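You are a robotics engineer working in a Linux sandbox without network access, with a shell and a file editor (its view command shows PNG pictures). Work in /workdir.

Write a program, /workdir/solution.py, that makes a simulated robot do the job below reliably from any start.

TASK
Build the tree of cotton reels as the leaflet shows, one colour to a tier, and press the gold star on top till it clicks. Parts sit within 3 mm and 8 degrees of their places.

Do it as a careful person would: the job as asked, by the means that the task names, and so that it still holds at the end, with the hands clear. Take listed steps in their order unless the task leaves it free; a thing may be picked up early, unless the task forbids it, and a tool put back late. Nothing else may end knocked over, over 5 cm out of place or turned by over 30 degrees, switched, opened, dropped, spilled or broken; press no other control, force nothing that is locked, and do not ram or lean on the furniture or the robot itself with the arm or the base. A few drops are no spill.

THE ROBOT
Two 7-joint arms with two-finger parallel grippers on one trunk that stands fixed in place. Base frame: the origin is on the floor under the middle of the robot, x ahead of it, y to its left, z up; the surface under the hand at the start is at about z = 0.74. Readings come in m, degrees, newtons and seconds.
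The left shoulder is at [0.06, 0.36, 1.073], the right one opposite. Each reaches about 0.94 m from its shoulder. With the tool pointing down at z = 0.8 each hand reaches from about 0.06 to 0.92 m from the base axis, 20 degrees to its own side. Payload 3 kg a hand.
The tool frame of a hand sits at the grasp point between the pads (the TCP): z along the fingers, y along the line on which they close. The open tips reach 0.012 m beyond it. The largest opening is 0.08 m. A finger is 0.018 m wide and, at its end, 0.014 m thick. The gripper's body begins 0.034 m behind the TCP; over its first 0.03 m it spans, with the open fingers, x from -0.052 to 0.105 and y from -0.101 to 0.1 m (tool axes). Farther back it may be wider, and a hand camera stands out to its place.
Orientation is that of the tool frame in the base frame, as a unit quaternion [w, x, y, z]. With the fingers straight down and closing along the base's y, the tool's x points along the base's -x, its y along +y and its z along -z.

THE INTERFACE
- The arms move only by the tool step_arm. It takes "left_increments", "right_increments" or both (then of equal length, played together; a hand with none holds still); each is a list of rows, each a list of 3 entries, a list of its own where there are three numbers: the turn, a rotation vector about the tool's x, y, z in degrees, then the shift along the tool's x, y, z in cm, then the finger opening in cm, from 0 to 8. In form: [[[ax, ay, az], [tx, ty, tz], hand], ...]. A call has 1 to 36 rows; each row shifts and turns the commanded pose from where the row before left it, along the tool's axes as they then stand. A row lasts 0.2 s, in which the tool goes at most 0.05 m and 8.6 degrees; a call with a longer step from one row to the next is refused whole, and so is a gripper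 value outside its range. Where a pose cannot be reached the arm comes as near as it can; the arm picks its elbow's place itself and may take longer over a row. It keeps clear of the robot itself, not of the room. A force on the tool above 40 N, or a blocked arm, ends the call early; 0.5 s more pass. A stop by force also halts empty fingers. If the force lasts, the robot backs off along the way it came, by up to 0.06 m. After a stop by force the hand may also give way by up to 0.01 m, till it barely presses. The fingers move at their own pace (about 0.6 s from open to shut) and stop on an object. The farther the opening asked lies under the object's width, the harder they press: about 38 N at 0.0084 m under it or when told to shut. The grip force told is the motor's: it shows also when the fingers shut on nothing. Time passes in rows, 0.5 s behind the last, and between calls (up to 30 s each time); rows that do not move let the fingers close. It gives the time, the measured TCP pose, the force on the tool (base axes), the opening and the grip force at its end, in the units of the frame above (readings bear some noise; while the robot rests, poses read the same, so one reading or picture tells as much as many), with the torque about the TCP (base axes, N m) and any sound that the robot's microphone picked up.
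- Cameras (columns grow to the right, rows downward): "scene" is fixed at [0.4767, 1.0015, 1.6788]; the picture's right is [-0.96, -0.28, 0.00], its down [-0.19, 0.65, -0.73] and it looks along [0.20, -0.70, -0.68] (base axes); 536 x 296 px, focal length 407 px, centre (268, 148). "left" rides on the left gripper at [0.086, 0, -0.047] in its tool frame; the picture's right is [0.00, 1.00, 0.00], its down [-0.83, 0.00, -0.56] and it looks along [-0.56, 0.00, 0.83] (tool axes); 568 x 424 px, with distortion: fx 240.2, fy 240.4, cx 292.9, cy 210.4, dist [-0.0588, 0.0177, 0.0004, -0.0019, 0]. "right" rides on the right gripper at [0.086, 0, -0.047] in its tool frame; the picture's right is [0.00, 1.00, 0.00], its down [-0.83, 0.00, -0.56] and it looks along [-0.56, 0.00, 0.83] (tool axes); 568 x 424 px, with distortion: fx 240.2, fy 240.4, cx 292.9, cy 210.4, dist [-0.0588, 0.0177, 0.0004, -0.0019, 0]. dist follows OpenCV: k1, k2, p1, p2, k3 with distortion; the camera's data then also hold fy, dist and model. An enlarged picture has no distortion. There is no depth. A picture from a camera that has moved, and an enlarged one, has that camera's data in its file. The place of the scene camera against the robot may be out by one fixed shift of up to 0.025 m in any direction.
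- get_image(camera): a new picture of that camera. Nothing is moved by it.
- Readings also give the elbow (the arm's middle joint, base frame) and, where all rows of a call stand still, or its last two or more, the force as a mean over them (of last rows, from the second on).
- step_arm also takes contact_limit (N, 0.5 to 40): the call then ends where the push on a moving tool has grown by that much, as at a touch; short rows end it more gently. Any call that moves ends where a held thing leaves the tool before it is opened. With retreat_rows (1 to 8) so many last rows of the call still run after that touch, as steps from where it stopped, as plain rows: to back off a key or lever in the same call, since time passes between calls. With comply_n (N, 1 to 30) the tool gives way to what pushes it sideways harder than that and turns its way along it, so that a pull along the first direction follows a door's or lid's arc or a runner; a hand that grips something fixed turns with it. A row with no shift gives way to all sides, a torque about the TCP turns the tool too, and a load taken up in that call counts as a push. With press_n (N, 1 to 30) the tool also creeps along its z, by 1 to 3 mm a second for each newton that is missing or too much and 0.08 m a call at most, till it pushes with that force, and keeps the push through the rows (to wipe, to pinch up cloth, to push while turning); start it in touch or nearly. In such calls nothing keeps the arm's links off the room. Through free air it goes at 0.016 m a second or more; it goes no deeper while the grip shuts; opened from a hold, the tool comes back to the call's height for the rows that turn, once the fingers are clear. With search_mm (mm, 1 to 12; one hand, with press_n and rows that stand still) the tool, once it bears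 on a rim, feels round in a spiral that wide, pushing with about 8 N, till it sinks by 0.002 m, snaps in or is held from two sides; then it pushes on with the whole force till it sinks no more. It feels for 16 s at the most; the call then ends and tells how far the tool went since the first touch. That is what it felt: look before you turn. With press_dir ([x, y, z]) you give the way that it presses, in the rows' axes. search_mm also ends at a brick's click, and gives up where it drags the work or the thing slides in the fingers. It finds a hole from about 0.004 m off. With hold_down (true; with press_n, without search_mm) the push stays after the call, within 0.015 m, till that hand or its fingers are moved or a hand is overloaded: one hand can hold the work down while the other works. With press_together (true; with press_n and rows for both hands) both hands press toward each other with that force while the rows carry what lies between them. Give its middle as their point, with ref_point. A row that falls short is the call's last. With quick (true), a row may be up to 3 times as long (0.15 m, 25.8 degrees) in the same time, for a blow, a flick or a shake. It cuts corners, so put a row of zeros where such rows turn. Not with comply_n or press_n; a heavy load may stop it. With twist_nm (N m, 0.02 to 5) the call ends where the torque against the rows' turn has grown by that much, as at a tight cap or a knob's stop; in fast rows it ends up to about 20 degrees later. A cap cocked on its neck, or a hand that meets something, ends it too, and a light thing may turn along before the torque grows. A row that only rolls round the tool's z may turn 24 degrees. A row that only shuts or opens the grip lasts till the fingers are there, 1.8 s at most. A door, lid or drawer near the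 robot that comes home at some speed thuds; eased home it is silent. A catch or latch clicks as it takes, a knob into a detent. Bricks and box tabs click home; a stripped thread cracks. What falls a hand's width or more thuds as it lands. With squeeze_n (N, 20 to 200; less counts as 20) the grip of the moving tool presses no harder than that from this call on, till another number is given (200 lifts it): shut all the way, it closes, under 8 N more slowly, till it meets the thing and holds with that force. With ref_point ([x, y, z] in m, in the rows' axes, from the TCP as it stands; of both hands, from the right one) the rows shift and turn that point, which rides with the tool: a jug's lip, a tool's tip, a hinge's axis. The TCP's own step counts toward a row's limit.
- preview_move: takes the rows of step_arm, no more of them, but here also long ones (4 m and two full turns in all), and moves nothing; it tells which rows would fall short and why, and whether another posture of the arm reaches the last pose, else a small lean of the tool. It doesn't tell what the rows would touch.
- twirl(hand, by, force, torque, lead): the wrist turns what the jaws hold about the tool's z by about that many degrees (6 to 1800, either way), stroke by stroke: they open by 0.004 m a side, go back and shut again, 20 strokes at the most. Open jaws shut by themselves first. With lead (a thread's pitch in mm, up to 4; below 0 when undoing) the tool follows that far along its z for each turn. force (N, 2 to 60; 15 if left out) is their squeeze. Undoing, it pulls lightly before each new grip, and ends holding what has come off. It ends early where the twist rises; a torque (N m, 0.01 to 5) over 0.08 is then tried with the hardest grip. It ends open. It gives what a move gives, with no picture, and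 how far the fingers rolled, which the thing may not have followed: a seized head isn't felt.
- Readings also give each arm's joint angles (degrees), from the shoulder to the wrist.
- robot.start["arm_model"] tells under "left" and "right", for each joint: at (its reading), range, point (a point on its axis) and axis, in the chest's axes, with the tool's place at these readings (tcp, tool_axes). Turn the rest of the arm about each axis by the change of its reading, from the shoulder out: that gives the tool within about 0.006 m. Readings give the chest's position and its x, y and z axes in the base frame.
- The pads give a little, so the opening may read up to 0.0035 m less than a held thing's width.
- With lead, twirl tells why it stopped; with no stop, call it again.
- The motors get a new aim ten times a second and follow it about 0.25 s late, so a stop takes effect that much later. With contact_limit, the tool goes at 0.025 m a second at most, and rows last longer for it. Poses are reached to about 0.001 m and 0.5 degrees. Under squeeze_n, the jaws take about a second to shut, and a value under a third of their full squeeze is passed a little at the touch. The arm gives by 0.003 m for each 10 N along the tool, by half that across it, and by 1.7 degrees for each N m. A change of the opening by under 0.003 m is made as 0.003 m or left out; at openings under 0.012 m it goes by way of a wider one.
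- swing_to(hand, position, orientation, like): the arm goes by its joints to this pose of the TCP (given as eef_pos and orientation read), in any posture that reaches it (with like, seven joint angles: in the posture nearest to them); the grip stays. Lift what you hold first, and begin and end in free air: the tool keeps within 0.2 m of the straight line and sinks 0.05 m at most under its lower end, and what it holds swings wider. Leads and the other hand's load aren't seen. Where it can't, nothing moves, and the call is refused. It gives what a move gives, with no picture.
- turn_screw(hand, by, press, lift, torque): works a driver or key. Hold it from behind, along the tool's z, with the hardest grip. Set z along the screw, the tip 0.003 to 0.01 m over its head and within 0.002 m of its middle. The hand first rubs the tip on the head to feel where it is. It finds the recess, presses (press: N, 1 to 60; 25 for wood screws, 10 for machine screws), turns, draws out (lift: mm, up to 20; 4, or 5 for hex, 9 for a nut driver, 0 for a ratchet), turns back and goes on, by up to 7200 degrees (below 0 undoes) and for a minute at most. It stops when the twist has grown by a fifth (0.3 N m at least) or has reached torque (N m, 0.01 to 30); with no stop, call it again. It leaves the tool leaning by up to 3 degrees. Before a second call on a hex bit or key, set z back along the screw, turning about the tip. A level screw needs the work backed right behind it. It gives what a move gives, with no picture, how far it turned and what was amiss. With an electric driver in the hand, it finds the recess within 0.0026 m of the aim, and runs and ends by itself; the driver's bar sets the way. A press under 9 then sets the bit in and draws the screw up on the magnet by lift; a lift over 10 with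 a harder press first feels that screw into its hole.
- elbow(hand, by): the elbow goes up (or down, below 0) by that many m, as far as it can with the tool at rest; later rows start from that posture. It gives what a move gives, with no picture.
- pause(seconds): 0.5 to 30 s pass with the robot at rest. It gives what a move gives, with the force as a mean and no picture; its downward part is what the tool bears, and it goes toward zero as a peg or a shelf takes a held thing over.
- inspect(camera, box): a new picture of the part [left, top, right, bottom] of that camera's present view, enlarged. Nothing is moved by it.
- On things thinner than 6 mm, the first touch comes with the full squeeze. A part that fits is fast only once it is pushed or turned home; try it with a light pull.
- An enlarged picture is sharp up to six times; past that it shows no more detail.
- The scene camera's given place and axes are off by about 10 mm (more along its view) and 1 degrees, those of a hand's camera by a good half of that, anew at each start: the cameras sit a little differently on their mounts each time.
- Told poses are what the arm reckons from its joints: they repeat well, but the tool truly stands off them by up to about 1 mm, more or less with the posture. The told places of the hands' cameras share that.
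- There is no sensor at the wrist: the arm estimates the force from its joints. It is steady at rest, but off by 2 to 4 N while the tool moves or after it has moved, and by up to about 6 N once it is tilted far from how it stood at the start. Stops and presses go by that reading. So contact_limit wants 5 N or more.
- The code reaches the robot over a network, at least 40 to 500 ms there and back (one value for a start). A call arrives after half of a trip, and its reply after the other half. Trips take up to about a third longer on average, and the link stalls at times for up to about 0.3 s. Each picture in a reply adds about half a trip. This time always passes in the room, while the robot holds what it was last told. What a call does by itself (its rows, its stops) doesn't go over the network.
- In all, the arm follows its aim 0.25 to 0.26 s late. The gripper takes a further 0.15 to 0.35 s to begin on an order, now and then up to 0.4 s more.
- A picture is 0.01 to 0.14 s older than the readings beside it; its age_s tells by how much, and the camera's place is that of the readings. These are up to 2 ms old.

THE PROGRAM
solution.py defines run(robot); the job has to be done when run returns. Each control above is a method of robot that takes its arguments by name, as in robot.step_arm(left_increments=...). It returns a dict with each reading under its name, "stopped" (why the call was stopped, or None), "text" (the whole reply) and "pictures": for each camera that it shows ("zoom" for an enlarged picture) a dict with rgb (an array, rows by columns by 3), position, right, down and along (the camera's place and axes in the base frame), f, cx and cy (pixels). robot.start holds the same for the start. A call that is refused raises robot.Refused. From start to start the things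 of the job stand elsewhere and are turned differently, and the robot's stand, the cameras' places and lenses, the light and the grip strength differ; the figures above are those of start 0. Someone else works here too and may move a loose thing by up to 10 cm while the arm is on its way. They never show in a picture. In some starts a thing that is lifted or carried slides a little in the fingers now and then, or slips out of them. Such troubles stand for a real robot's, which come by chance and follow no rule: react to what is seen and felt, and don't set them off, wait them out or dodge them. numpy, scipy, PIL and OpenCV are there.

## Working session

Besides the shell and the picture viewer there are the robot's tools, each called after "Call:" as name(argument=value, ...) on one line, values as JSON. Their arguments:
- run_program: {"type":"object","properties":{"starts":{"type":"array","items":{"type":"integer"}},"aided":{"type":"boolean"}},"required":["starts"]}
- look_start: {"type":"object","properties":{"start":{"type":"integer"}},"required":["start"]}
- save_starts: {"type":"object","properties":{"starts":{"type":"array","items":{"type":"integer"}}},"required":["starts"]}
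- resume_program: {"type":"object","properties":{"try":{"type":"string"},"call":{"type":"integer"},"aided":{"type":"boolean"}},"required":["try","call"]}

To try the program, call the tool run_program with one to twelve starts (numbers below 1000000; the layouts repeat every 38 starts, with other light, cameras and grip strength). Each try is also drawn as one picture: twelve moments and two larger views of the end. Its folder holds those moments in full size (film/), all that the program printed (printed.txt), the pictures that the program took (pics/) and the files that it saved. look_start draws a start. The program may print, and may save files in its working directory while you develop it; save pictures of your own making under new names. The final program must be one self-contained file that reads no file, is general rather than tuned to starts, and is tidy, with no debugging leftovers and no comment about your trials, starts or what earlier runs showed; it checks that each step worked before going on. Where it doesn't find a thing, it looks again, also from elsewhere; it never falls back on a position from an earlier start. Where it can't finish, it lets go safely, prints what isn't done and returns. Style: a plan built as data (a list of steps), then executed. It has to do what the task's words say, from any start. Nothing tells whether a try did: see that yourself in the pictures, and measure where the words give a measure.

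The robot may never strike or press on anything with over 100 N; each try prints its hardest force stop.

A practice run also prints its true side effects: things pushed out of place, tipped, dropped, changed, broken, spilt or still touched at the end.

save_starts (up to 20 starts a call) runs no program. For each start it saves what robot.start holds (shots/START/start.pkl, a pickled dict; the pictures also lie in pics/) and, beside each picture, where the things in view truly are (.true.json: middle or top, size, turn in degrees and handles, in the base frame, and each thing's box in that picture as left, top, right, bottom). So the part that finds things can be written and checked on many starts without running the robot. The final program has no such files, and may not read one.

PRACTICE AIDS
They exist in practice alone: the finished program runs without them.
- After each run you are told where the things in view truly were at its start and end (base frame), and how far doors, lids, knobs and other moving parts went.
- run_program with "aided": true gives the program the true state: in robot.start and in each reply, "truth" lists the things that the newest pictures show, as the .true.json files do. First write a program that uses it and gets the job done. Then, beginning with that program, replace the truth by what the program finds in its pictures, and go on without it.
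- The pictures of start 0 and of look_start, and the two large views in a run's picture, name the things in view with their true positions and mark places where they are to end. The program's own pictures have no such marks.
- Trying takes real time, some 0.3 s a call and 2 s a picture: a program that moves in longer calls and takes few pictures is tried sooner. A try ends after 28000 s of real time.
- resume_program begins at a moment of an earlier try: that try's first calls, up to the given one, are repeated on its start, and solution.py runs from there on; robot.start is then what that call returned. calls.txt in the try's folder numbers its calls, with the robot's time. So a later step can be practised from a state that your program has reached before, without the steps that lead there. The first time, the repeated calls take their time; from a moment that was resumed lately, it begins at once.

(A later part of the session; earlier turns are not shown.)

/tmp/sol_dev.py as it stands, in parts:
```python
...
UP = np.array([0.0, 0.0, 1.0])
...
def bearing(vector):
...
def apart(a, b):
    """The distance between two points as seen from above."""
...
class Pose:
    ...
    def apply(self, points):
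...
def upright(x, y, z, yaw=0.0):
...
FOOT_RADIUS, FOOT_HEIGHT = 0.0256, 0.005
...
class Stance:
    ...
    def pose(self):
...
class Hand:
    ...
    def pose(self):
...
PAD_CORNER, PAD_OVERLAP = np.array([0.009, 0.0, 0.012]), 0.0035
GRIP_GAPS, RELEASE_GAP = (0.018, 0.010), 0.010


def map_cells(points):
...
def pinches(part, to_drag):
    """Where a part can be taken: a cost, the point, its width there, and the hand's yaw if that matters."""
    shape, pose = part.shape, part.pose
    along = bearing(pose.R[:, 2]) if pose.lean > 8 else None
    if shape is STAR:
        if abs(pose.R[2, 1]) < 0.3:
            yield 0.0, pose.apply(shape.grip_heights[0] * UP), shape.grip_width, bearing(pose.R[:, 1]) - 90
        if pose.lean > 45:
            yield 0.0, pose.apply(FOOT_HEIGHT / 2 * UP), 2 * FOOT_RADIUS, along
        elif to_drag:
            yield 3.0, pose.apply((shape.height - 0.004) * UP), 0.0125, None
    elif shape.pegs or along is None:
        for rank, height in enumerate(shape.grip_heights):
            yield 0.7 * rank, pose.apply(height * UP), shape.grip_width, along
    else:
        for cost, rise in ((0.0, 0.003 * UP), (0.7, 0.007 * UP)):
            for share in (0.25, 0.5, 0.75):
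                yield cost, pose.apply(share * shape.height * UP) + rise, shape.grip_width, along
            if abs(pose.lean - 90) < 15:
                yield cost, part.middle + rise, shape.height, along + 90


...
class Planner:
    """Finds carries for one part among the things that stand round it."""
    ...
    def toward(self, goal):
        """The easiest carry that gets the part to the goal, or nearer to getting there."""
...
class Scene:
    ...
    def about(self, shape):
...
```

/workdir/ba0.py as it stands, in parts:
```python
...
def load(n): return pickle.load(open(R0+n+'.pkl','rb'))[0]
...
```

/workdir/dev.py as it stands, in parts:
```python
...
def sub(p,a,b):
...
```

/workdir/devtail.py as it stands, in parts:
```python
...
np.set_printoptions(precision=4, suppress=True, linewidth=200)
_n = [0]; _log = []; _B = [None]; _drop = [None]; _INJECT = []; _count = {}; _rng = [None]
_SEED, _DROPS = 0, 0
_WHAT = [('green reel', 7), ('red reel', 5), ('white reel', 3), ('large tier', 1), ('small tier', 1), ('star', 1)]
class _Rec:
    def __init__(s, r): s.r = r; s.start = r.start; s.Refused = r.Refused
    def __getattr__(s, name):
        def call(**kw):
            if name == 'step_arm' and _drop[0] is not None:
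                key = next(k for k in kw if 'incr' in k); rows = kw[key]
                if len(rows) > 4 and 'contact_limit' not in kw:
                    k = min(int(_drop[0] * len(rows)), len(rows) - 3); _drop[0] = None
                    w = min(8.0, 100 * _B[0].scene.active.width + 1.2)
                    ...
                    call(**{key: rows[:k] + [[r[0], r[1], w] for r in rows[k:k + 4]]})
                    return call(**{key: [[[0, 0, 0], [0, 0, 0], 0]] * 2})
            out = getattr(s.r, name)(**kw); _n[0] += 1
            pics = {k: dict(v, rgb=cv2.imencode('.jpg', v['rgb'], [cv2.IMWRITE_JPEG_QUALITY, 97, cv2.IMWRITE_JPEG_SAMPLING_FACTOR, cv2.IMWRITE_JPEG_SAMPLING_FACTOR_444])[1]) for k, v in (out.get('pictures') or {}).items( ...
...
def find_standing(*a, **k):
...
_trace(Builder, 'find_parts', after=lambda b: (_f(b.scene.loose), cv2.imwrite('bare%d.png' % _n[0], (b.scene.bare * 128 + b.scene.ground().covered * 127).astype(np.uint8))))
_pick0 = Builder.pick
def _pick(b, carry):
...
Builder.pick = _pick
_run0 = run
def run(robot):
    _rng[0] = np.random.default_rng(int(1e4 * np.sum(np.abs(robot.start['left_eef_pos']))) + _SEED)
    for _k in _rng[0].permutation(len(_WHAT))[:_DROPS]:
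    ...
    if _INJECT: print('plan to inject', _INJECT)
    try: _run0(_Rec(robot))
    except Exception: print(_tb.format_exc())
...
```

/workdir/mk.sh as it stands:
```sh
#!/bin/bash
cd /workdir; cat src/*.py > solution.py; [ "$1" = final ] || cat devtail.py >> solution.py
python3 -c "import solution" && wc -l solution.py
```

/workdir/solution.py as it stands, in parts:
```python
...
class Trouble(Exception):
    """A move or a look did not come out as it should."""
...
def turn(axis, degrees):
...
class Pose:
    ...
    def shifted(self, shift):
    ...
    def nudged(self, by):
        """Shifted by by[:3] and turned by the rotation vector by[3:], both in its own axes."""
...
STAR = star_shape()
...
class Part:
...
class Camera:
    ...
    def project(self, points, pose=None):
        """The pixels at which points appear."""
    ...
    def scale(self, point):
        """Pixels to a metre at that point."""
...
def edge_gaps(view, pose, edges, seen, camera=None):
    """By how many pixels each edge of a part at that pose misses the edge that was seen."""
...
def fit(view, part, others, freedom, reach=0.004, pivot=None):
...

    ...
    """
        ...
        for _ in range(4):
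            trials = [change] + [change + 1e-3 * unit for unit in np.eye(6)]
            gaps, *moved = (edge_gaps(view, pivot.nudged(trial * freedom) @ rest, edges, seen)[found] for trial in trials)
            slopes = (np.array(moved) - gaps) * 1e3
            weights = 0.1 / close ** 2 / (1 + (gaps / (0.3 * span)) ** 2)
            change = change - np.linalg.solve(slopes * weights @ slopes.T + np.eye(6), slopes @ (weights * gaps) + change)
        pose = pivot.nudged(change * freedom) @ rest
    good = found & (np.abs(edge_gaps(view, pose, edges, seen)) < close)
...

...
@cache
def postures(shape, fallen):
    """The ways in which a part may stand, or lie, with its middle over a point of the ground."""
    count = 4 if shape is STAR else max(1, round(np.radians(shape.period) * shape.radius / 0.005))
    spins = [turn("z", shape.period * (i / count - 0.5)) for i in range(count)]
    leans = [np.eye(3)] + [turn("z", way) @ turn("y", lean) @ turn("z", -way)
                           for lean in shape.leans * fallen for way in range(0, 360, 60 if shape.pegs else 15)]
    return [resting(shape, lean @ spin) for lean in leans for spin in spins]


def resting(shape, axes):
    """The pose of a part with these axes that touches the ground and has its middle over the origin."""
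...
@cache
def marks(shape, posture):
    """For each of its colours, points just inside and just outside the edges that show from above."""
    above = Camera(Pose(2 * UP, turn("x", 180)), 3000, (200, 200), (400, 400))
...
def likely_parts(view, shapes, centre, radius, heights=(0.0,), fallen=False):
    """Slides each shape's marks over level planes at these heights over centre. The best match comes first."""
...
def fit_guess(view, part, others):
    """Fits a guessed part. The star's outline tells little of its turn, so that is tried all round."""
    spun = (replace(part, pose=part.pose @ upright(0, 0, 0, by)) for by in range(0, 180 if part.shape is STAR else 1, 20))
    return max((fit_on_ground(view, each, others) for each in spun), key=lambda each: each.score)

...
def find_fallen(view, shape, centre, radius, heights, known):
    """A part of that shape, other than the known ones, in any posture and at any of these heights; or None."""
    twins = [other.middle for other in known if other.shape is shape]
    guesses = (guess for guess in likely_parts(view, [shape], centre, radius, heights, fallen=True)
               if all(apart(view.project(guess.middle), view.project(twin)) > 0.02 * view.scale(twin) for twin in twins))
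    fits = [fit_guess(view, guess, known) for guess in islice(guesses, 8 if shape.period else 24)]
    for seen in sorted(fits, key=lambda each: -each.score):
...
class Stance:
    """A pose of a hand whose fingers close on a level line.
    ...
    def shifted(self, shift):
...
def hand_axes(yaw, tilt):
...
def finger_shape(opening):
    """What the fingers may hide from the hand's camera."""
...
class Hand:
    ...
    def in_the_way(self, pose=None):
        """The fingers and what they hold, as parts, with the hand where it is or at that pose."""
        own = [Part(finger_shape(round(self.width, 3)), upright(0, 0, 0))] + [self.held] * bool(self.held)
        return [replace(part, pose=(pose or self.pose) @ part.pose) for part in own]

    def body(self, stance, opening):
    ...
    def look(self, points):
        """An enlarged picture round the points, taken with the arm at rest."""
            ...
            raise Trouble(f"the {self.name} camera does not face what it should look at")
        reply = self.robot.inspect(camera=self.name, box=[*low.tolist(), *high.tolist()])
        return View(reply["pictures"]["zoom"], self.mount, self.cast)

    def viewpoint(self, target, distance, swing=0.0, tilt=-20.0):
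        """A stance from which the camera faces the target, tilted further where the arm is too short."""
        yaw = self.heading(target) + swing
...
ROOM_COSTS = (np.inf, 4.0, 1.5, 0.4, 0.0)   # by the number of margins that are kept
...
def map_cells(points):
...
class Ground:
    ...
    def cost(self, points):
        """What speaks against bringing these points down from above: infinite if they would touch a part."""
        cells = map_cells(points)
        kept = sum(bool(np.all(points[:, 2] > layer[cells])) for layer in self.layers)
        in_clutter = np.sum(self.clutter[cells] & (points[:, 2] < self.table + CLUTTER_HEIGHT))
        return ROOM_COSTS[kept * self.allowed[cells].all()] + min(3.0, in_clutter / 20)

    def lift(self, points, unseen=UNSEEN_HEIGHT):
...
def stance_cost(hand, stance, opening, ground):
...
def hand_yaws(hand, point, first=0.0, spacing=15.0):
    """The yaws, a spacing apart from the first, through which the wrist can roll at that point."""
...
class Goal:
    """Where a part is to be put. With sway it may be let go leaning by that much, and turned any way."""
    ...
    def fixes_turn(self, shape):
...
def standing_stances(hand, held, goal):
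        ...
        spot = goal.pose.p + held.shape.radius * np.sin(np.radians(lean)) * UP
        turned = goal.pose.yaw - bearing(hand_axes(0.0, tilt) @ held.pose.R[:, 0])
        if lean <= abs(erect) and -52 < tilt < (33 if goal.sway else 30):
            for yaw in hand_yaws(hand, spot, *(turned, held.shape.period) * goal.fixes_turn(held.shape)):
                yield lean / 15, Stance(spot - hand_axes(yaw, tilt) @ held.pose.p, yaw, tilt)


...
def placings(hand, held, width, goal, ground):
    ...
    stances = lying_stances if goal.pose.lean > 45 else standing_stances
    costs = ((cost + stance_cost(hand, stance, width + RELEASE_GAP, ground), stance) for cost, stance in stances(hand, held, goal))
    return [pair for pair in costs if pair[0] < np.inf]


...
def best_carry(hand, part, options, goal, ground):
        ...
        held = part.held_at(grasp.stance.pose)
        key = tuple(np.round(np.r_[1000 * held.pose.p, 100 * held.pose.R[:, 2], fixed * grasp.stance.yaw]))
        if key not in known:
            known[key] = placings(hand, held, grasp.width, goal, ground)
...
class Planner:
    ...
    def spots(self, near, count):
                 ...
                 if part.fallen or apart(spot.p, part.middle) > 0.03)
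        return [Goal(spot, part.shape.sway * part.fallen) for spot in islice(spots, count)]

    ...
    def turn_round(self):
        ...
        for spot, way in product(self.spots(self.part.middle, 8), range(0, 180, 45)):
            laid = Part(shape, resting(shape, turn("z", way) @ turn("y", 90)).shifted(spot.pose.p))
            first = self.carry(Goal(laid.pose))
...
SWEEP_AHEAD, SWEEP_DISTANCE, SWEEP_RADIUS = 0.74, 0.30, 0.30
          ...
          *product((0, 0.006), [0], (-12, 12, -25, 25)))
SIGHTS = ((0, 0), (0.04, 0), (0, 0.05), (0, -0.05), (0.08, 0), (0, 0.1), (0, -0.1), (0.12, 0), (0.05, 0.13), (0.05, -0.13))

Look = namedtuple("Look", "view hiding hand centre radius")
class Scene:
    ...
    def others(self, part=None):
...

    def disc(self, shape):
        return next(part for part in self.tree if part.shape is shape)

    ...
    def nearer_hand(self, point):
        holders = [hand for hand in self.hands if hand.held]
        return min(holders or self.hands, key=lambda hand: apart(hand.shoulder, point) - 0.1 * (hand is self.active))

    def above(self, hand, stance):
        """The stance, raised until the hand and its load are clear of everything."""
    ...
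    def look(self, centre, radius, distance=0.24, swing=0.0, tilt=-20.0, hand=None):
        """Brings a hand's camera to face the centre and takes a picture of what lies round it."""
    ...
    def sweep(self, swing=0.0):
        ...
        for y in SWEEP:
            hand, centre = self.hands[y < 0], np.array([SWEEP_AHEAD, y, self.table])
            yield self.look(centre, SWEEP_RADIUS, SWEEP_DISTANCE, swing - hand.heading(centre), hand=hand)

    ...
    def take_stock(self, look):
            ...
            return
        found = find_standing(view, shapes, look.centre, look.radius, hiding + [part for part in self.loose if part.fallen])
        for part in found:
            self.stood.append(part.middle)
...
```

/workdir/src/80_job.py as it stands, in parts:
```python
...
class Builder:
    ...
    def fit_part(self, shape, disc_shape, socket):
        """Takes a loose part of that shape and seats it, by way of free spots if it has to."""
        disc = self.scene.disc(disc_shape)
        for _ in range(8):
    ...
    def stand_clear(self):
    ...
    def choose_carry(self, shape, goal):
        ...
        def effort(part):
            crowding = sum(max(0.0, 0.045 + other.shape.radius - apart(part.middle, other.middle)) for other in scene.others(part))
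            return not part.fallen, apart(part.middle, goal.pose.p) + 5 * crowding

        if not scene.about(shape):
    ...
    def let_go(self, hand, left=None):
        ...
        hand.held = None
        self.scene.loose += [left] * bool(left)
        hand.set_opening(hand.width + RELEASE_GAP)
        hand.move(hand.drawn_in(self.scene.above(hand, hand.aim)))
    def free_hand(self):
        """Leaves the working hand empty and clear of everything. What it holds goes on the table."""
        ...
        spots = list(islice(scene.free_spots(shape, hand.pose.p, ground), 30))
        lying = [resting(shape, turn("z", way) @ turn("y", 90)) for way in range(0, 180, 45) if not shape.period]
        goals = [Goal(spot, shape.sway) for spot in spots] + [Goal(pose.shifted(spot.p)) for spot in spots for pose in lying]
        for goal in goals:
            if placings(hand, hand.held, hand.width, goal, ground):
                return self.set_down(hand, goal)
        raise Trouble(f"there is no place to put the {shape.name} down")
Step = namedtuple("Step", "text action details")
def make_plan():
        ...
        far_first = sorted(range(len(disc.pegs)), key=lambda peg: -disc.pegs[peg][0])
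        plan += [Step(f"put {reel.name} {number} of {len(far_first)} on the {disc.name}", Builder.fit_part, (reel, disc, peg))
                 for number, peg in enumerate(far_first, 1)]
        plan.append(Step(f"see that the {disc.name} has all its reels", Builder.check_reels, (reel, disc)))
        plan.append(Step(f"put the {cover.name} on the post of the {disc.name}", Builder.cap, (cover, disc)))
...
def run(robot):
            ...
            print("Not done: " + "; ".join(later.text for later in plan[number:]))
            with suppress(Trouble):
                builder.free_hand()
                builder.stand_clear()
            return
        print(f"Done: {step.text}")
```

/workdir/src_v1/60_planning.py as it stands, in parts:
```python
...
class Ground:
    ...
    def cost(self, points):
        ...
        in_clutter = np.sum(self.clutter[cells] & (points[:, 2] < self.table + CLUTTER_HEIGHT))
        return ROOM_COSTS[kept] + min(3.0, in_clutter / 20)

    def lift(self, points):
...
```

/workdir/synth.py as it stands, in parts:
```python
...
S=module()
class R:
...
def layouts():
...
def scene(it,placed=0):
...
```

```bash
cd /workdir && cat t20.py; echo ------; cat synth.py; echo -----; cat brief.sh
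```

```text
import sys
sys.argv=['x','0']
from synth import *
L=layouts()
rng=np.random.default_rng(1)
for k,n in ((17,60),(13,25)):
  for _ in range(n):
    b,sc,shape,g=scene(L[rng.integers(len(L))],k)
    p=sc.about(shape)[0];sc.stood=[q for q in sc.stood if S.apart(q,p.middle)>0.001]
    x,y,a=(rng.uniform(0.81,0.935),rng.uniform(-0.2,-0.145),rng.uniform(-50,50)) if k==17 else (rng.uniform(0.85,0.902),rng.uniform(-0.045,-0.03),rng.uniform(-10,25))
    p.pose=S.upright(x,y,0.74,a);out=[]
    for n in range(6):
        sc.stood.append(p.middle)
        c=S.Planner(sc,p).toward(g)
        if c.goal is None: out.append('NONE');break
        out.append('%s%s t%d%s %.1f'%('D' if c.goal.dragged else 'S' if c.goal is g else 'R',c.hand.name[0],c.grasp.stance.tilt,'^' if c.grasp.width<0.015 else '',c.cost))
        if c.goal is g: break
        p.pose=c.goal.pose
    print(shape.name,'%.3f %.3f %3.0f'%(x,y,a),' | '.join(out),flush=True)
------
import re,pickle,time,sys,numpy as np,glob
from dev import *
S=module()
class R:
    start=pickle.load(open('shots/0/start.pkl','rb'))
    class Refused(Exception): pass
def layouts():
    out=[]
    for f in sorted(glob.glob('runs/*/printed.txt')):
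        for l in open(f):
            if l.startswith((' survey()',' find_parts()')):
                it=re.findall(r'<([a-z ]+) \[ *(\S+) +(\S+) +\S+ *\] y(\S+) ',l)
                if len(it)==18: out.append(it);break
    return out
SH={s.name:s for s in S.KIT}
def scene(it,placed=0):
    b=S.Builder(R);sc=b.scene
    sc.tree=[S.Part(S.BASE,S.upright(0.747,0.12,0.74,0))]
    sc.loose=[S.Part(SH[n],S.upright(float(x),float(y),0.74,float(a))) for n,x,y,a in it]
    sc.stood=[p.middle for p in sc.loose]
    P=S.map_points(0.74);sc.bare=(P[...,0]>0.55)&(P[...,0]<0.98)&(np.abs(P[...,1])<0.46)
    steps=[s if s.action is S.Builder.fit_part else s._replace(details=(*s.details,S.POST)) for s in S.make_plan() if s.action in (S.Builder.fit_part,S.Builder.cap)]
    for st in steps[:placed]:
        shape,disc,sock=st.details;g=b.socket_goal(sc.disc(disc),sock)
        p=min(sc.about(shape),key=lambda p:S.apart(p.middle,g.pose.p));sc.loose.remove(p);sc.tree.append(S.Part(shape,g.pose))
    shape,disc,sock=steps[placed].details
    return b,sc,shape,b.socket_goal(sc.disc(disc),sock)
def show(c):
    if c.cost==np.inf: return 'NONE'
    s=c.grasp.stance
    return '%.2f %s y%.0f t%.0f w%.3f o%.3f -> %s l%.0f sway%.0f'%(c.cost,c.hand.name,s.yaw,s.tilt,c.grasp.width,c.grasp.opening,c.goal.pose.p.round(3),c.goal.pose.lean,c.goal.sway)
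if __name__=='__main__':
    L=layouts();print(len(L))
    for k in (0,7,8,13,14,17):
        b,sc,shape,g=scene(L[0],k);t=time.time()
        print(k,shape.name,show(S.Planner(sc,sc.about(shape)[0]).toward(g)),round(time.time()-t,1))
    rng=np.random.default_rng(int(sys.argv[1]))
    for n in range(20):
        k=rng.choice([0,1,2,3,4,5,6,8,9,10,11,12,14,15,16])
        b,sc,shape,g=scene(L[rng.integers(len(L))],k)
        p=min(sc.about(shape),key=lambda p:S.apart(p.middle,g.pose.p));sc.loose.remove(p)
        gr=sc.ground()
        while True:
            xy=p.pose.p+np.r_[rng.normal(0,0.05,2),0];way=rng.uniform(0,180)
            q=S.Part(shape,S.resting(shape,S.turn('z',way)@S.turn('y',90)).shifted(xy),True)
            if xy[0]>0.57 and abs(xy[1])<0.44 and not gr.covered[S.map_cells(q.corners)].any(): break
        sc.loose.append(q);t=time.time()
        c=S.Planner(sc,q).toward(g);extra=''
        if c.cost==np.inf:
            try: c=b.make_room(q);extra='ROOM '+c.part.shape.name
            except S.Trouble as e: extra=str(e)
        print(k,xy.round(2),round(way),'gap %.3f'%S.distance_to(gr.covered)[S.map_cells(q.corners)].min(),show(c),extra,round(time.time()-t,1),flush=True)
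-----
#!/bin/bash
# brief.sh RUN : troubles per start
for d in runs/$1_start*; do echo "== $d: $(grep -c '^Done' $d/printed.txt) done; $(tail -1 $d/printed.txt | cut -c1-60)"; grep -n "^Trouble\|^Not done\|Traceback\|Error\|^INJECT" $d/printed.txt | cut -c1-150 | awk -F: '{k=$2$3; if(k!=p) print; p=k}' | head -${2:-8}; done
```

View /workdir/runs/016_start13/film.png

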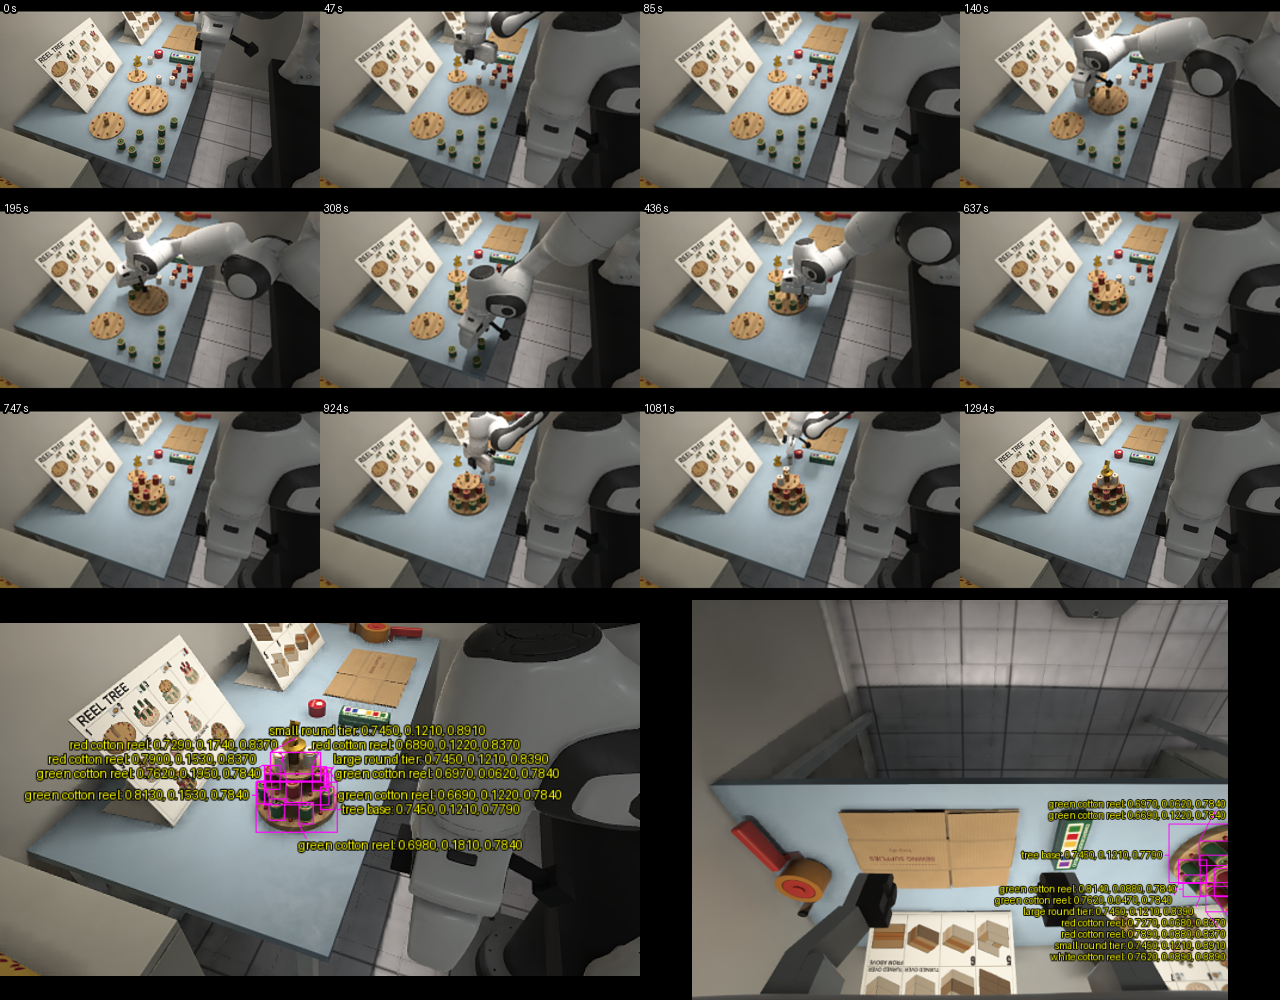

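```bash
cd /workdir && rm -rf src_v3 && cp -r src src_v3 && python3 - <<'E'
from dev import *
sub('60','''        if abs(pose.R[2, 1]) < 0.3:
            yield 0.0, pose.apply(shape.grip_heights[0] * UP), shape.grip_width, bearing(pose.R[:, 1]) - 90
        if pose.lean > 45:
            yield 0.0, pose.apply(FOOT_HEIGHT / 2 * UP), 2 * FOOT_RADIUS, along
        elif to_drag:
            yield 3.0, pose.apply((shape.height - 0.004) * UP), 0.0125, None
''','''        if abs(pose.R[2, 1]) < 0.3:
            for skew in (0, STAR_SKEW, -STAR_SKEW) if to_drag else (0,):
                facing = bearing(pose.R[:, 1]) - 90 + skew
                yield abs(skew) / 10, pose.apply(shape.grip_heights[0] * UP), shape.grip_width, facing
        if pose.lean > 45:
            yield 0.0, pose.apply(FOOT_HEIGHT / 2 * UP), 2 * FOOT_RADIUS, along
''')
sub('60','''GRIP_GAPS, RELEASE_GAP = (0.018, 0.010), 0.010
''','''GRIP_GAPS, RELEASE_GAP = (0.018, 0.010), 0.010
STAR_SKEW = 12.0   # at which the pads meet opposite corners of the star's level arms
''')
E
./mk.sh && cat > t21.py <<'E'
import sys,json
sys.argv=['x','0']
from synth import *
L=layouts()
import os
for s in range(38):
    it=None
    for f in glob.glob('shots/%d/pics/*.true.json'%s):
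        t=json.load(open(f)); t=t if isinstance(t,list) else t.get('things',t)
        for th in t:
            if 'star' in th['name']: it=th
    if it is None: print(s,'no star in truth'); continue
    print(s,{k:v for k,v in it.items() if k!='box'})
    if s>2: break
E
python3 t21.py; grep -h "find_parts() =" runs/*/printed.txt | grep -o "<star [^>]*>" | sort | uniq | awk '{print $3,$4,$6,$7}' | sort -n | tail -30
```

```text
1875 solution.py
0 no star in truth
1 no star in truth
2 no star in truth
3 no star in truth
4 no star in truth
5 no star in truth
6 no star in truth
7 no star in truth
8 no star in truth
9 no star in truth
10 no star in truth
11 no star in truth
12 no star in truth
13 no star in truth
14 no star in truth
15 no star in truth
16 no star in truth
17 no star in truth
18 no star in truth
19 no star in truth
20 no star in truth
21 no star in truth
22 no star in truth
23 no star in truth
24 no star in truth
25 no star in truth
26 no star in truth
27 no star in truth
28 no star in truth
29 no star in truth
30 no star in truth
31 no star in truth
32 no star in truth
33 no star in truth
34 no star in truth
35 no star in truth
36 no star in truth
37 no star in truth
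0.0205 0.7404] l0.0> 
0.0213 0.7404] l0.0> 
0.8153 -0.1751 y4.0 l0.0>
0.8434 -0.1926 y0.9 l0.0>
0.844 -0.1928 y-0.6 l0.0>
0.8624 -0.1686 y13.4 l0.0>
0.8696 -0.1742 y8.3 l0.0>
0.8745 -0.1691 ] y-12.3
0.8834 -0.1863 y-20.7 l0.0>
0.884 -0.1625 y142.5 l0.0>
0.8906 -0.1681 y-14.8 l0.0>
0.8921 -0.18 y-21.4 l0.0>
0.8953 -0.1608 y7.9 l0.0>
0.8957 -0.1741 y169.6 l0.0>
0.897 -0.1721 y167.0 l0.0>
0.8973 -0.1736 y165.8 l0.0>
0.8981 -0.1723 y163.5 l0.0>
0.8981 -0.1735 y167.2 l0.0>
0.8986 -0.1698 y-21.2 l0.0>
0.903 -0.1652 y-6.2 l0.0>
0.9099 -0.1523 y9.1 l0.0>
0.911 -0.1615 y27.1 l0.0>
0.9113 -0.1615 y27.9 l0.0>
0.9254 -0.1502 y-26.0 l0.0>
0.9262 -0.1506 y-26.4 l0.0>
0.9299 -0.1616 y9.8 l0.0>
```

```bash
cd /workdir && cat > t22.py <<'E'
import sys
sys.argv=['x','0']
from synth import *
L=layouts()
for x,y in ((0.926,-0.15),(0.935,-0.16),(0.91,-0.16)):
  for a in (-45,-35,-26,-15,0,15,30,45):
    b,sc,shape,g=scene(L[3],17)
    p=sc.about(shape)[0];sc.stood=[q for q in sc.stood if S.apart(q,p.middle)>0.001]
    p.pose=S.upright(x,y,0.74,a);out=[]
    for n in range(6):
        sc.stood.append(p.middle)
        c=S.Planner(sc,p).toward(g)
        if c.goal is None: out.append('NONE');break
        out.append('%s%s y%d t%d %.1f'%('D' if c.goal.dragged else 'S' if c.goal is g else 'R',c.hand.name[0],c.grasp.stance.yaw,c.grasp.stance.tilt,c.cost))
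        if c.goal is g: break
        p.pose=c.goal.pose
    print(shape.name,'%.3f %.3f %3.0f'%(x,y,a),' | '.join(out),flush=True)
E
python3 t22.py
```

```text
star 0.926 -0.150 -45 NONE
star 0.926 -0.150 -35 NONE
star 0.926 -0.150 -26 Dr y166 t-48 1.6 | Rr y-26 t15 6.1 | Sr y0 t22 2.5
star 0.926 -0.150 -15 Dr y165 t-48 0.4 | Rr y-15 t22 4.3 | Sr y0 t22 2.5
star 0.926 -0.150   0 Dr y0 t38 -0.3 | Sr y0 t22 2.4
star 0.926 -0.150  15 Dr y15 t33 -0.6 | Rr y15 t15 3.9 | Sr y0 t22 2.5
star 0.926 -0.150  30 Dr y30 t38 -0.3 | Rr y30 t15 6.0 | Sr y0 t22 2.5
star 0.926 -0.150  45 Dr y33 t38 1.0 | Rr y45 t22 8.2 | Sr y0 t22 2.5
star 0.935 -0.160 -45 NONE
star 0.935 -0.160 -35 NONE
star 0.935 -0.160 -26 NONE
star 0.935 -0.160 -15 Dr y177 t-42 1.8 | Rr y-15 t22 4.6 | Sr y0 t22 2.5
star 0.935 -0.160   0 Dr y180 t-42 0.8 | Sr y0 t22 2.7
star 0.935 -0.160  15 Dr y15 t38 -0.1 | Rr y15 t22 4.2 | Sr y0 t22 2.5
star 0.935 -0.160  30 Dr y30 t43 0.1 | Rr y30 t22 6.1 | Sr y0 t22 2.5
star 0.935 -0.160  45 Dr y33 t43 1.4 | Rr y45 t22 8.5 | Sr y0 t22 2.5
star 0.910 -0.160 -45 Dr y147 t-48 1.7 | Rr y-45 t15 8.7 | Sr y0 t15 2.8
star 0.910 -0.160 -35 Dr y157 t-48 1.0 | Rr y-34 t15 6.6 | Sr y0 t15 2.8
star 0.910 -0.160 -26 Dr y154 t-48 -0.0 | Rr y-26 t15 5.2 | Sr y0 t15 2.8
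star 0.910 -0.160 -15 Dr y-15 t33 -0.6 | Rr y-15 t15 3.5 | Sl y0 t22 2.5
star 0.910 -0.160   0 Dr y0 t33 -1.1 | Sr y0 t22 2.4
star 0.910 -0.160  15 Dr y15 t33 -1.4 | Rr y15 t15 3.3 | Sl y0 t8 1.5
star 0.910 -0.160  30 Dr y30 t38 -1.0 | Rr y30 t15 5.3 | Sr y0 t15 2.8
star 0.910 -0.160  45 Dr y33 t38 0.3 | Rr y45 t15 7.3 | Sr y0 t15 2.8
```

```bash
cd /workdir && awk 'length>120 {print FILENAME":"FNR": "length}' src/*.py; cat dev.py; python3 -m pyflakes --version 2>&1 | head -1; grep -n "slipped" runs/01[0-6]_*/printed.txt | cut -c1-120
```

```text
src/30_vision.py:182: 122
src/30_vision.py:185: 122
src/40_search.py:93: 122
src/40_search.py:113: 121
src/60_planning.py:172: 131
src/70_scene.py:12: 123
src/70_scene.py:171: 124
src/80_job.py:130: 131
src/80_job.py:300: 125
src/80_job.py:314: 126
import glob,pickle,types,sys
def source(upto='99'):
    return ''.join(open(f).read() for f in sorted(glob.glob('/workdir/src/*.py')) if f.split('/')[-1][:2]<=upto)
def module(upto='99'):
    m=types.ModuleType('sol');sys.modules['sol']=m
    open('/tmp/sol_dev.py','w').write(source(upto))
    exec(compile(source(upto),'/tmp/sol_dev.py','exec'),m.__dict__);return m
def pk(run,n): return pickle.load(open(glob.glob(f'/workdir/runs/{run:03d}_*')[0]+f'/{n}.pkl','rb'))
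import numpy as np,cv2
PAL=np.array([[200,200,200],[200,140,60],[0,160,0],[220,0,0],[255,255,0]],np.float32)
def classes(v): return np.clip(np.tensordot(v.shares,PAL,(0,0)),0,255).astype(np.uint8)[...,::-1].copy()
def bright(v): return (255*(np.clip(v.smooth[...,::-1],0,255)/255.)**0.6).astype(np.uint8).copy()
def overlay(S,v,parts,im=None,col=(255,255,0)):
    im=bright(v) if im is None else im
    d=S.draw(v,parts,np.array([0,0]),v.size);k=d.colour+10*d.owner
    e=np.zeros(k.shape,bool);e[1:]|=k[1:]!=k[:-1];e[:,1:]|=k[:,1:]!=k[:,:-1]
    im[e]=(im[e]*0.4+np.array(col)*0.6);return im

def undist(p):
    if 'dist' not in p: return p
    K=np.array([[p['f'],0,p['cx']-.5],[0,p['fy'],p['cy']-.5],[0,0,1]]);K2=K.copy();K2[1,1]=p['f']
    m=cv2.initUndistortRectifyMap(K,np.array(p['dist']),None,K2,p['rgb'].shape[1::-1],cv2.CV_32FC1)
    return dict(p,rgb=cv2.remap(p['rgb'],*m,cv2.INTER_CUBIC))
def sub(p,a,b):
    p=glob.glob(f'/workdir/src/{p}*')[0] if p[:2].isdigit() else p
    s=open(p).read();assert s.count(a)==1,(p,a,s.count(a));open(p,'w').write(s.replace(a,b))
def folder(run,start='*'): return glob.glob(f'/workdir/runs/{run:03d}_start{start}')[0]
def log(run,start='*'):
    st,L=pickle.load(open(folder(run,start)+'/log.pkl','rb'));return st,[None]+L
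def mounts(run,start='*'):
    import re
    out={}
    for l in open(folder(run,start)+'/printed.txt'):
        m=re.match(r' calibrate\((\w+)\) = None (\(.*\)) \[',l)
        if m: out[m[1]]=eval(m[2],{'array':np.array})
    return out
def pic(L,n):
    p=next(iter(L[n][2]['pictures'].values()));return dict(p,rgb=cv2.imdecode(p['rgb'],1))
python3.13: No module named pyflakes
runs/015_start11/printed.txt:543:Trouble: the red reel has slipped out of the fingers
runs/015_start12/printed.txt:346:Trouble: the red reel has slipped out of the fingers
runs/015_start12/printed.txt:403:Trouble: the red reel has slipped out of the fingers
runs/015_start13/printed.txt:73:Trouble: the green reel has slipped out of the fingers
runs/015_start13/printed.txt:330:Trouble: the green reel has slipped out of the fingers
runs/016_start32/printed.txt:513:Trouble: the red reel has slipped out of the fingers
```

```bash
cd /workdir && python3 - <<'E'
from dev import *
sub('30','''            trials = [change] + [change + 1e-3 * unit for unit in np.eye(6)]
            gaps, *moved = (edge_gaps(view, pivot.nudged(trial * freedom) @ rest, edges, seen)[found] for trial in trials)
            slopes = (np.array(moved) - gaps) * 1e3
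            weights = 0.1 / close ** 2 / (1 + (gaps / (0.3 * span)) ** 2)
            change = change - np.linalg.solve(slopes * weights @ slopes.T + np.eye(6), slopes @ (weights * gaps) + change)
''','''            poses = [pivot.nudged((change + step) * freedom) @ rest for step in (0.0, *(1e-3 * np.eye(6)))]
            gaps, *moved = (edge_gaps(view, each, edges, seen)[found] for each in poses)
            slopes = (np.array(moved) - gaps) * 1e3
            weights = 0.1 / close ** 2 / (1 + (gaps / (0.3 * span)) ** 2)
            stiffness = slopes * weights @ slopes.T + np.eye(6)
            change = change - np.linalg.solve(stiffness, slopes @ (weights * gaps) + change)
''')
sub('40','''    leans = [np.eye(3)] + [turn("z", way) @ turn("y", lean) @ turn("z", -way)
                           for lean in shape.leans * fallen for way in range(0, 360, 60 if shape.pegs else 15)]
''','''    leans = [np.eye(3)]
    if fallen:
        leans += [turn("z", way) @ turn("y", lean) @ turn("z", -way)
                  for lean in shape.leans for way in range(0, 360, 60 if shape.pegs else 15)]
''')
sub('40','''    spun = (replace(part, pose=part.pose @ upright(0, 0, 0, by)) for by in range(0, 180 if part.shape is STAR else 1, 20))
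''','''    spins = range(0, 180, 20) if part.shape is STAR else [0]
    spun = (replace(part, pose=part.pose @ upright(0, 0, 0, by)) for by in spins)
''')
sub('40','''    twins = [other.middle for other in known if other.shape is shape]
    guesses = (guess for guess in likely_parts(view, [shape], centre, radius, heights, fallen=True)
               if all(apart(view.project(guess.middle), view.project(twin)) > 0.02 * view.scale(twin) for twin in twins))
''','''
    def is_new(guess):
        return all(apart(view.project(guess.middle), view.project(twin.middle)) > 0.02 * view.scale(twin.middle)
                   for twin in known if twin.shape is shape)

    guesses = filter(is_new, likely_parts(view, [shape], centre, radius, heights, fallen=True))
''')
sub('40','''def postures(shape, fallen):
''','''def postures(shape, fallen):
''')
sub('40','''@cache
def marks(shape, posture):''','''def lying(shape, way):
    """The pose of a reel that lies over the origin with its axis at that bearing."""
    return resting(shape, turn("z", way) @ turn("y", 90))


@cache
def marks(shape, posture):''')
sub('50','''        own = [Part(finger_shape(round(self.width, 3)), upright(0, 0, 0))] + [self.held] * bool(self.held)
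        return [replace(part, pose=(pose or self.pose) @ part.pose) for part in own]
''','''        fingers = Part(finger_shape(round(self.width, 3)), upright(0, 0, 0))
        return [replace(part, pose=(pose or self.pose) @ part.pose) for part in (fingers, self.held) if part]
''')
sub('50','''        reply = self.robot.inspect(camera=self.name, box=[*low.tolist(), *high.tolist()])
        return''','''        try:
            reply = self.robot.inspect(camera=self.name, box=[*low.tolist(), *high.tolist()])
        except self.robot.Refused as refusal:
            raise Trouble(f"the {self.name} camera gave no picture: {refusal}") from refusal
        return''')
sub('60','''        turned = goal.pose.yaw - bearing(hand_axes(0.0, tilt) @ held.pose.R[:, 0])
        if lean <= abs(erect) and -52 < tilt < (33 if goal.sway else 30):
            for yaw in hand_yaws(hand, spot, *(turned, held.shape.period) * goal.fixes_turn(held.shape)):
                yield lean / 15, Stance(spot - hand_axes(yaw, tilt) @ held.pose.p, yaw, tilt)
''','''        if goal.fixes_turn(held.shape):
            turned = goal.pose.yaw - bearing(hand_axes(0.0, tilt) @ held.pose.R[:, 0])
            yaws = hand_yaws(hand, spot, turned, held.shape.period)
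        else:
            yaws = hand_yaws(hand, spot)
        if lean <= abs(erect) and -52 < tilt < (33 if goal.sway else 30):
            for yaw in yaws:
                yield lean / 15, Stance(spot - hand_axes(yaw, tilt) @ held.pose.p, yaw, tilt)
''')
sub('60','''    costs = ((cost + stance_cost(hand, stance, width + RELEASE_GAP, ground), stance) for cost, stance in stances(hand, held, goal))
''','''    costs = ((cost + stance_cost(hand, stance, width + RELEASE_GAP, ground), stance)
             for cost, stance in stances(hand, held, goal))
''')
sub('60','''        return ROOM_COSTS[kept * self.allowed[cells].all()] + min(3.0, in_clutter / 20)
''','''        return ROOM_COSTS[kept] + min(3.0, in_clutter / 20)
''')
sub('60','''        cells = map_cells(points)
        kept =''','''        cells = map_cells(points)
        if not self.allowed[cells].all():
            return np.inf
        kept =''')
sub('60','''        key = tuple(np.round(np.r_[1000 * held.pose.p, 100 * held.pose.R[:, 2], fixed * grasp.stance.yaw]))
''','''        key = tuple(np.round(np.r_[1000 * held.pose.p, 100 * held.pose.R[:, 2], grasp.stance.yaw if fixed else 0]))
''')
sub('60','''Goal(spot, part.shape.sway * part.fallen) for''','''Goal(spot, part.shape.sway if part.fallen else 0.0) for''')
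sub('60','''resting(shape, turn("z", way) @ turn("y", 90)).shifted(spot.pose.p))''','''lying(shape, way).shifted(spot.pose.p))''')
sub('70','''SIGHTS = ((0, 0), (0.04, 0), (0, 0.05), (0, -0.05), (0.08, 0), (0, 0.1), (0, -0.1), (0.12, 0), (0.05, 0.13), (0.05, -0.13))
''','''SIGHTS = ((0, 0), (0.04, 0), (0, 0.05), (0, -0.05), (0.08, 0),                        # ahead and aside
          (0, 0.1), (0, -0.1), (0.12, 0), (0.05, 0.13), (0.05, -0.13))
''')
sub('70','''        found = find_standing(view, shapes, look.centre, look.radius, hiding + [part for part in self.loose if part.fallen])
''','''        fallen = [part for part in self.loose if part.fallen]
        found = find_standing(view, shapes, look.centre, look.radius, hiding + fallen)
''')
sub('70','''    def disc(self, shape):
''','''    def seated(self, shape):
''')
sub('70','''        return min(holders or self.hands, key=lambda hand: apart(hand.shoulder, point) - 0.1 * (hand is self.active))
''','''        return min(holders or self.hands,
                   key=lambda hand: apart(hand.shoulder, point) - (0.1 if hand is self.active else 0.0))
''')
sub('70','''            hand, centre = self.hands[y < 0], np.array([SWEEP_AHEAD, y, self.table])
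''','''            hand, centre = self.hands[0 if y > 0 else 1], np.array([SWEEP_AHEAD, y, self.table])
''')
s=open('src/80_job.py').read().replace('scene.disc(','scene.seated(');open('src/80_job.py','w').write(s)
s=open('synth.py').read().replace('sc.disc(','sc.seated(');open('synth.py','w').write(s)
sub('80','''            crowding = sum(max(0.0, 0.045 + other.shape.radius - apart(part.middle, other.middle)) for other in scene.others(part))
''','''            crowding = sum(max(0.0, 0.045 + other.shape.radius - apart(part.middle, other.middle))
                           for other in scene.others(part))
''')
sub('80','''        self.scene.loose += [left] * bool(left)
''','''        if left:
            self.scene.loose.append(left)
''')
sub('80','''        lying = [resting(shape, turn("z", way) @ turn("y", 90)) for way in range(0, 180, 45) if not shape.period]
        goals = [Goal(spot, shape.sway) for spot in spots] + [Goal(pose.shifted(spot.p)) for spot in spots for pose in lying]
''','''        goals = [Goal(spot, shape.sway) for spot in spots]
        if not shape.period:
            goals += [Goal(lying(shape, way).shifted(spot.p)) for spot in spots for way in range(0, 180, 45)]
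''')
sub('80','''        plan += [Step(f"put {reel.name} {number} of {len(far_first)} on the {disc.name}", Builder.fit_part, (reel, disc, peg))
                 for number, peg in enumerate(far_first, 1)]
''','''        for number, peg in enumerate(far_first, 1):
            plan.append(Step(f"put {reel.name} {number} on the {disc.name}", Builder.fit_part, (reel, disc, peg)))
''')
sub('80','''            with suppress(Trouble):
                builder.free_hand()
                builder.stand_clear()
            return
''','''            for wind_up in (builder.free_hand, builder.stand_clear):
                with suppress(Trouble):
                    wind_up()
            return
''')
# dev tail: no injection, trace into a file
t=open('devtail.py').read()
a=t.index("_SEED, _DROPS");b=t.index("class _Rec:")
t=t[:a]+'''_tf = []
_print0 = print
def _say(*a):
    if not _tf: _tf.append(open('trace.txt', 'w'))
    _print0(*a, file=_tf[0], flush=True)
def print(*a):
    _say(*a)
    if str(a[0]).startswith(('Trouble', 'Not done', 'Traceback', 'calls')): _print0(*a)
'''+t[b:]
a=t.index("            if name == 'step_arm' and _drop[0]");b=t.index("            out = getattr(s.r, name)")
t=t[:a]+t[b:]
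a=t.index("_pick0 = Builder.pick");b=t.index("_run0 = run")
t=t[:a]+t[b:]
a=t.index("    _rng[0] = np.random");b=t.index("    try: _run0(")
t=t[:a]+t[b:]
t=t.replace("; _B = [None]; _drop = [None]; _INJECT = []; _count = {}; _rng = [None]","")
open('devtail.py','w').write(t)
s=open('brief.sh').read().replace('printed.txt','trace.txt');open('brief.sh','w').write(s)
s=open('dev.py').read().replace("'/printed.txt'","'/trace.txt'");open('dev.py','w').write(s)
E
./mk.sh; awk 'length>120 {print FILENAME":"FNR": "length}' src/*.py; grep -n "INJECT\|_drop" solution.py; python3 synth.py 1 | head -12
```

```text
1890 solution.py
21
0 green reel 0.76 left y-30 t0 w0.032 o0.050 -> [0.815 0.153 0.762] l0 sway0 0.3
7 large tier 4.13 left y0 t8 w0.020 o0.038 -> [0.747 0.12  0.807] l0 sway0 1.6
8 red reel 0.16 left y-30 t0 w0.032 o0.050 -> [0.792 0.153 0.815] l0 sway0 0.5
13 small tier 2.32 right y210 t-28 w0.020 o0.038 -> [ 0.829 -0.028  0.74 ] l0 sway0 1.6
14 white reel 1.79 right y15 t0 w0.032 o0.050 -> [ 0.64 -0.03  0.74] l0 sway0 0.8
17 star -0.82 right y-21 t28 w0.057 o0.075 -> [ 0.84  -0.183  0.74 ] l0 sway0 0.6
8 [ 0.78 -0.    0.74] 171 gap 0.006 11.12 right y30 t28 w0.020 o0.038 -> [0.64 0.27 0.74] l0 sway0 ROOM small tier 0.5
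3 [0.63 0.26 0.74] 74 gap 0.048 6.90 right y74 t28 w0.032 o0.050 -> [0.6  0.12 0.74] l0 sway22  2.3
10 [ 0.63 -0.1   0.74] 97 gap 0.042 6.03 left y-83 t22 w0.032 o0.050 -> [ 0.62 -0.04  0.74] l0 sway22  3.3
14 [ 0.73 -0.05  0.74] 82 gap 0.054 6.88 right y82 t0 w0.032 o0.050 -> [ 0.66  -0.092  0.756] l90 sway0  4.6
16 [ 0.77 -0.18  0.74] 47 gap 0.070 5.16 right y47 t22 w0.032 o0.050 -> [ 0.61 -0.13  0.74] l0 sway22  3.5
Traceback (most recent call last):
  File "/workdir/synth.py", line 52, in <module>
    print(k,xy.round(2),round(way),'gap %.3f'%S.distance_to(gr.covered)[S.map_cells(q.corners)].min(),show(c),extra,round(time.time()-t,1),flush=True)
    ~~~~~^^^^^^^^^^^^^^^^^^^^^^^^^^^^^^^^^^^^^^^^^^^^^^^^^^^^^^^^^^^^^^^^^^^^^^^^^^^^^^^^^^^^^^^^^^^^^^^^^^^^^^^^^^^^^^^^^^^^^^^^^^^^^^^^^^^^^^^^^^^^^
BrokenPipeError: [Errno 32] Broken pipe
Exception ignored on flushing sys.stdout:
BrokenPipeError: [Errno 32] Broken pipe
```

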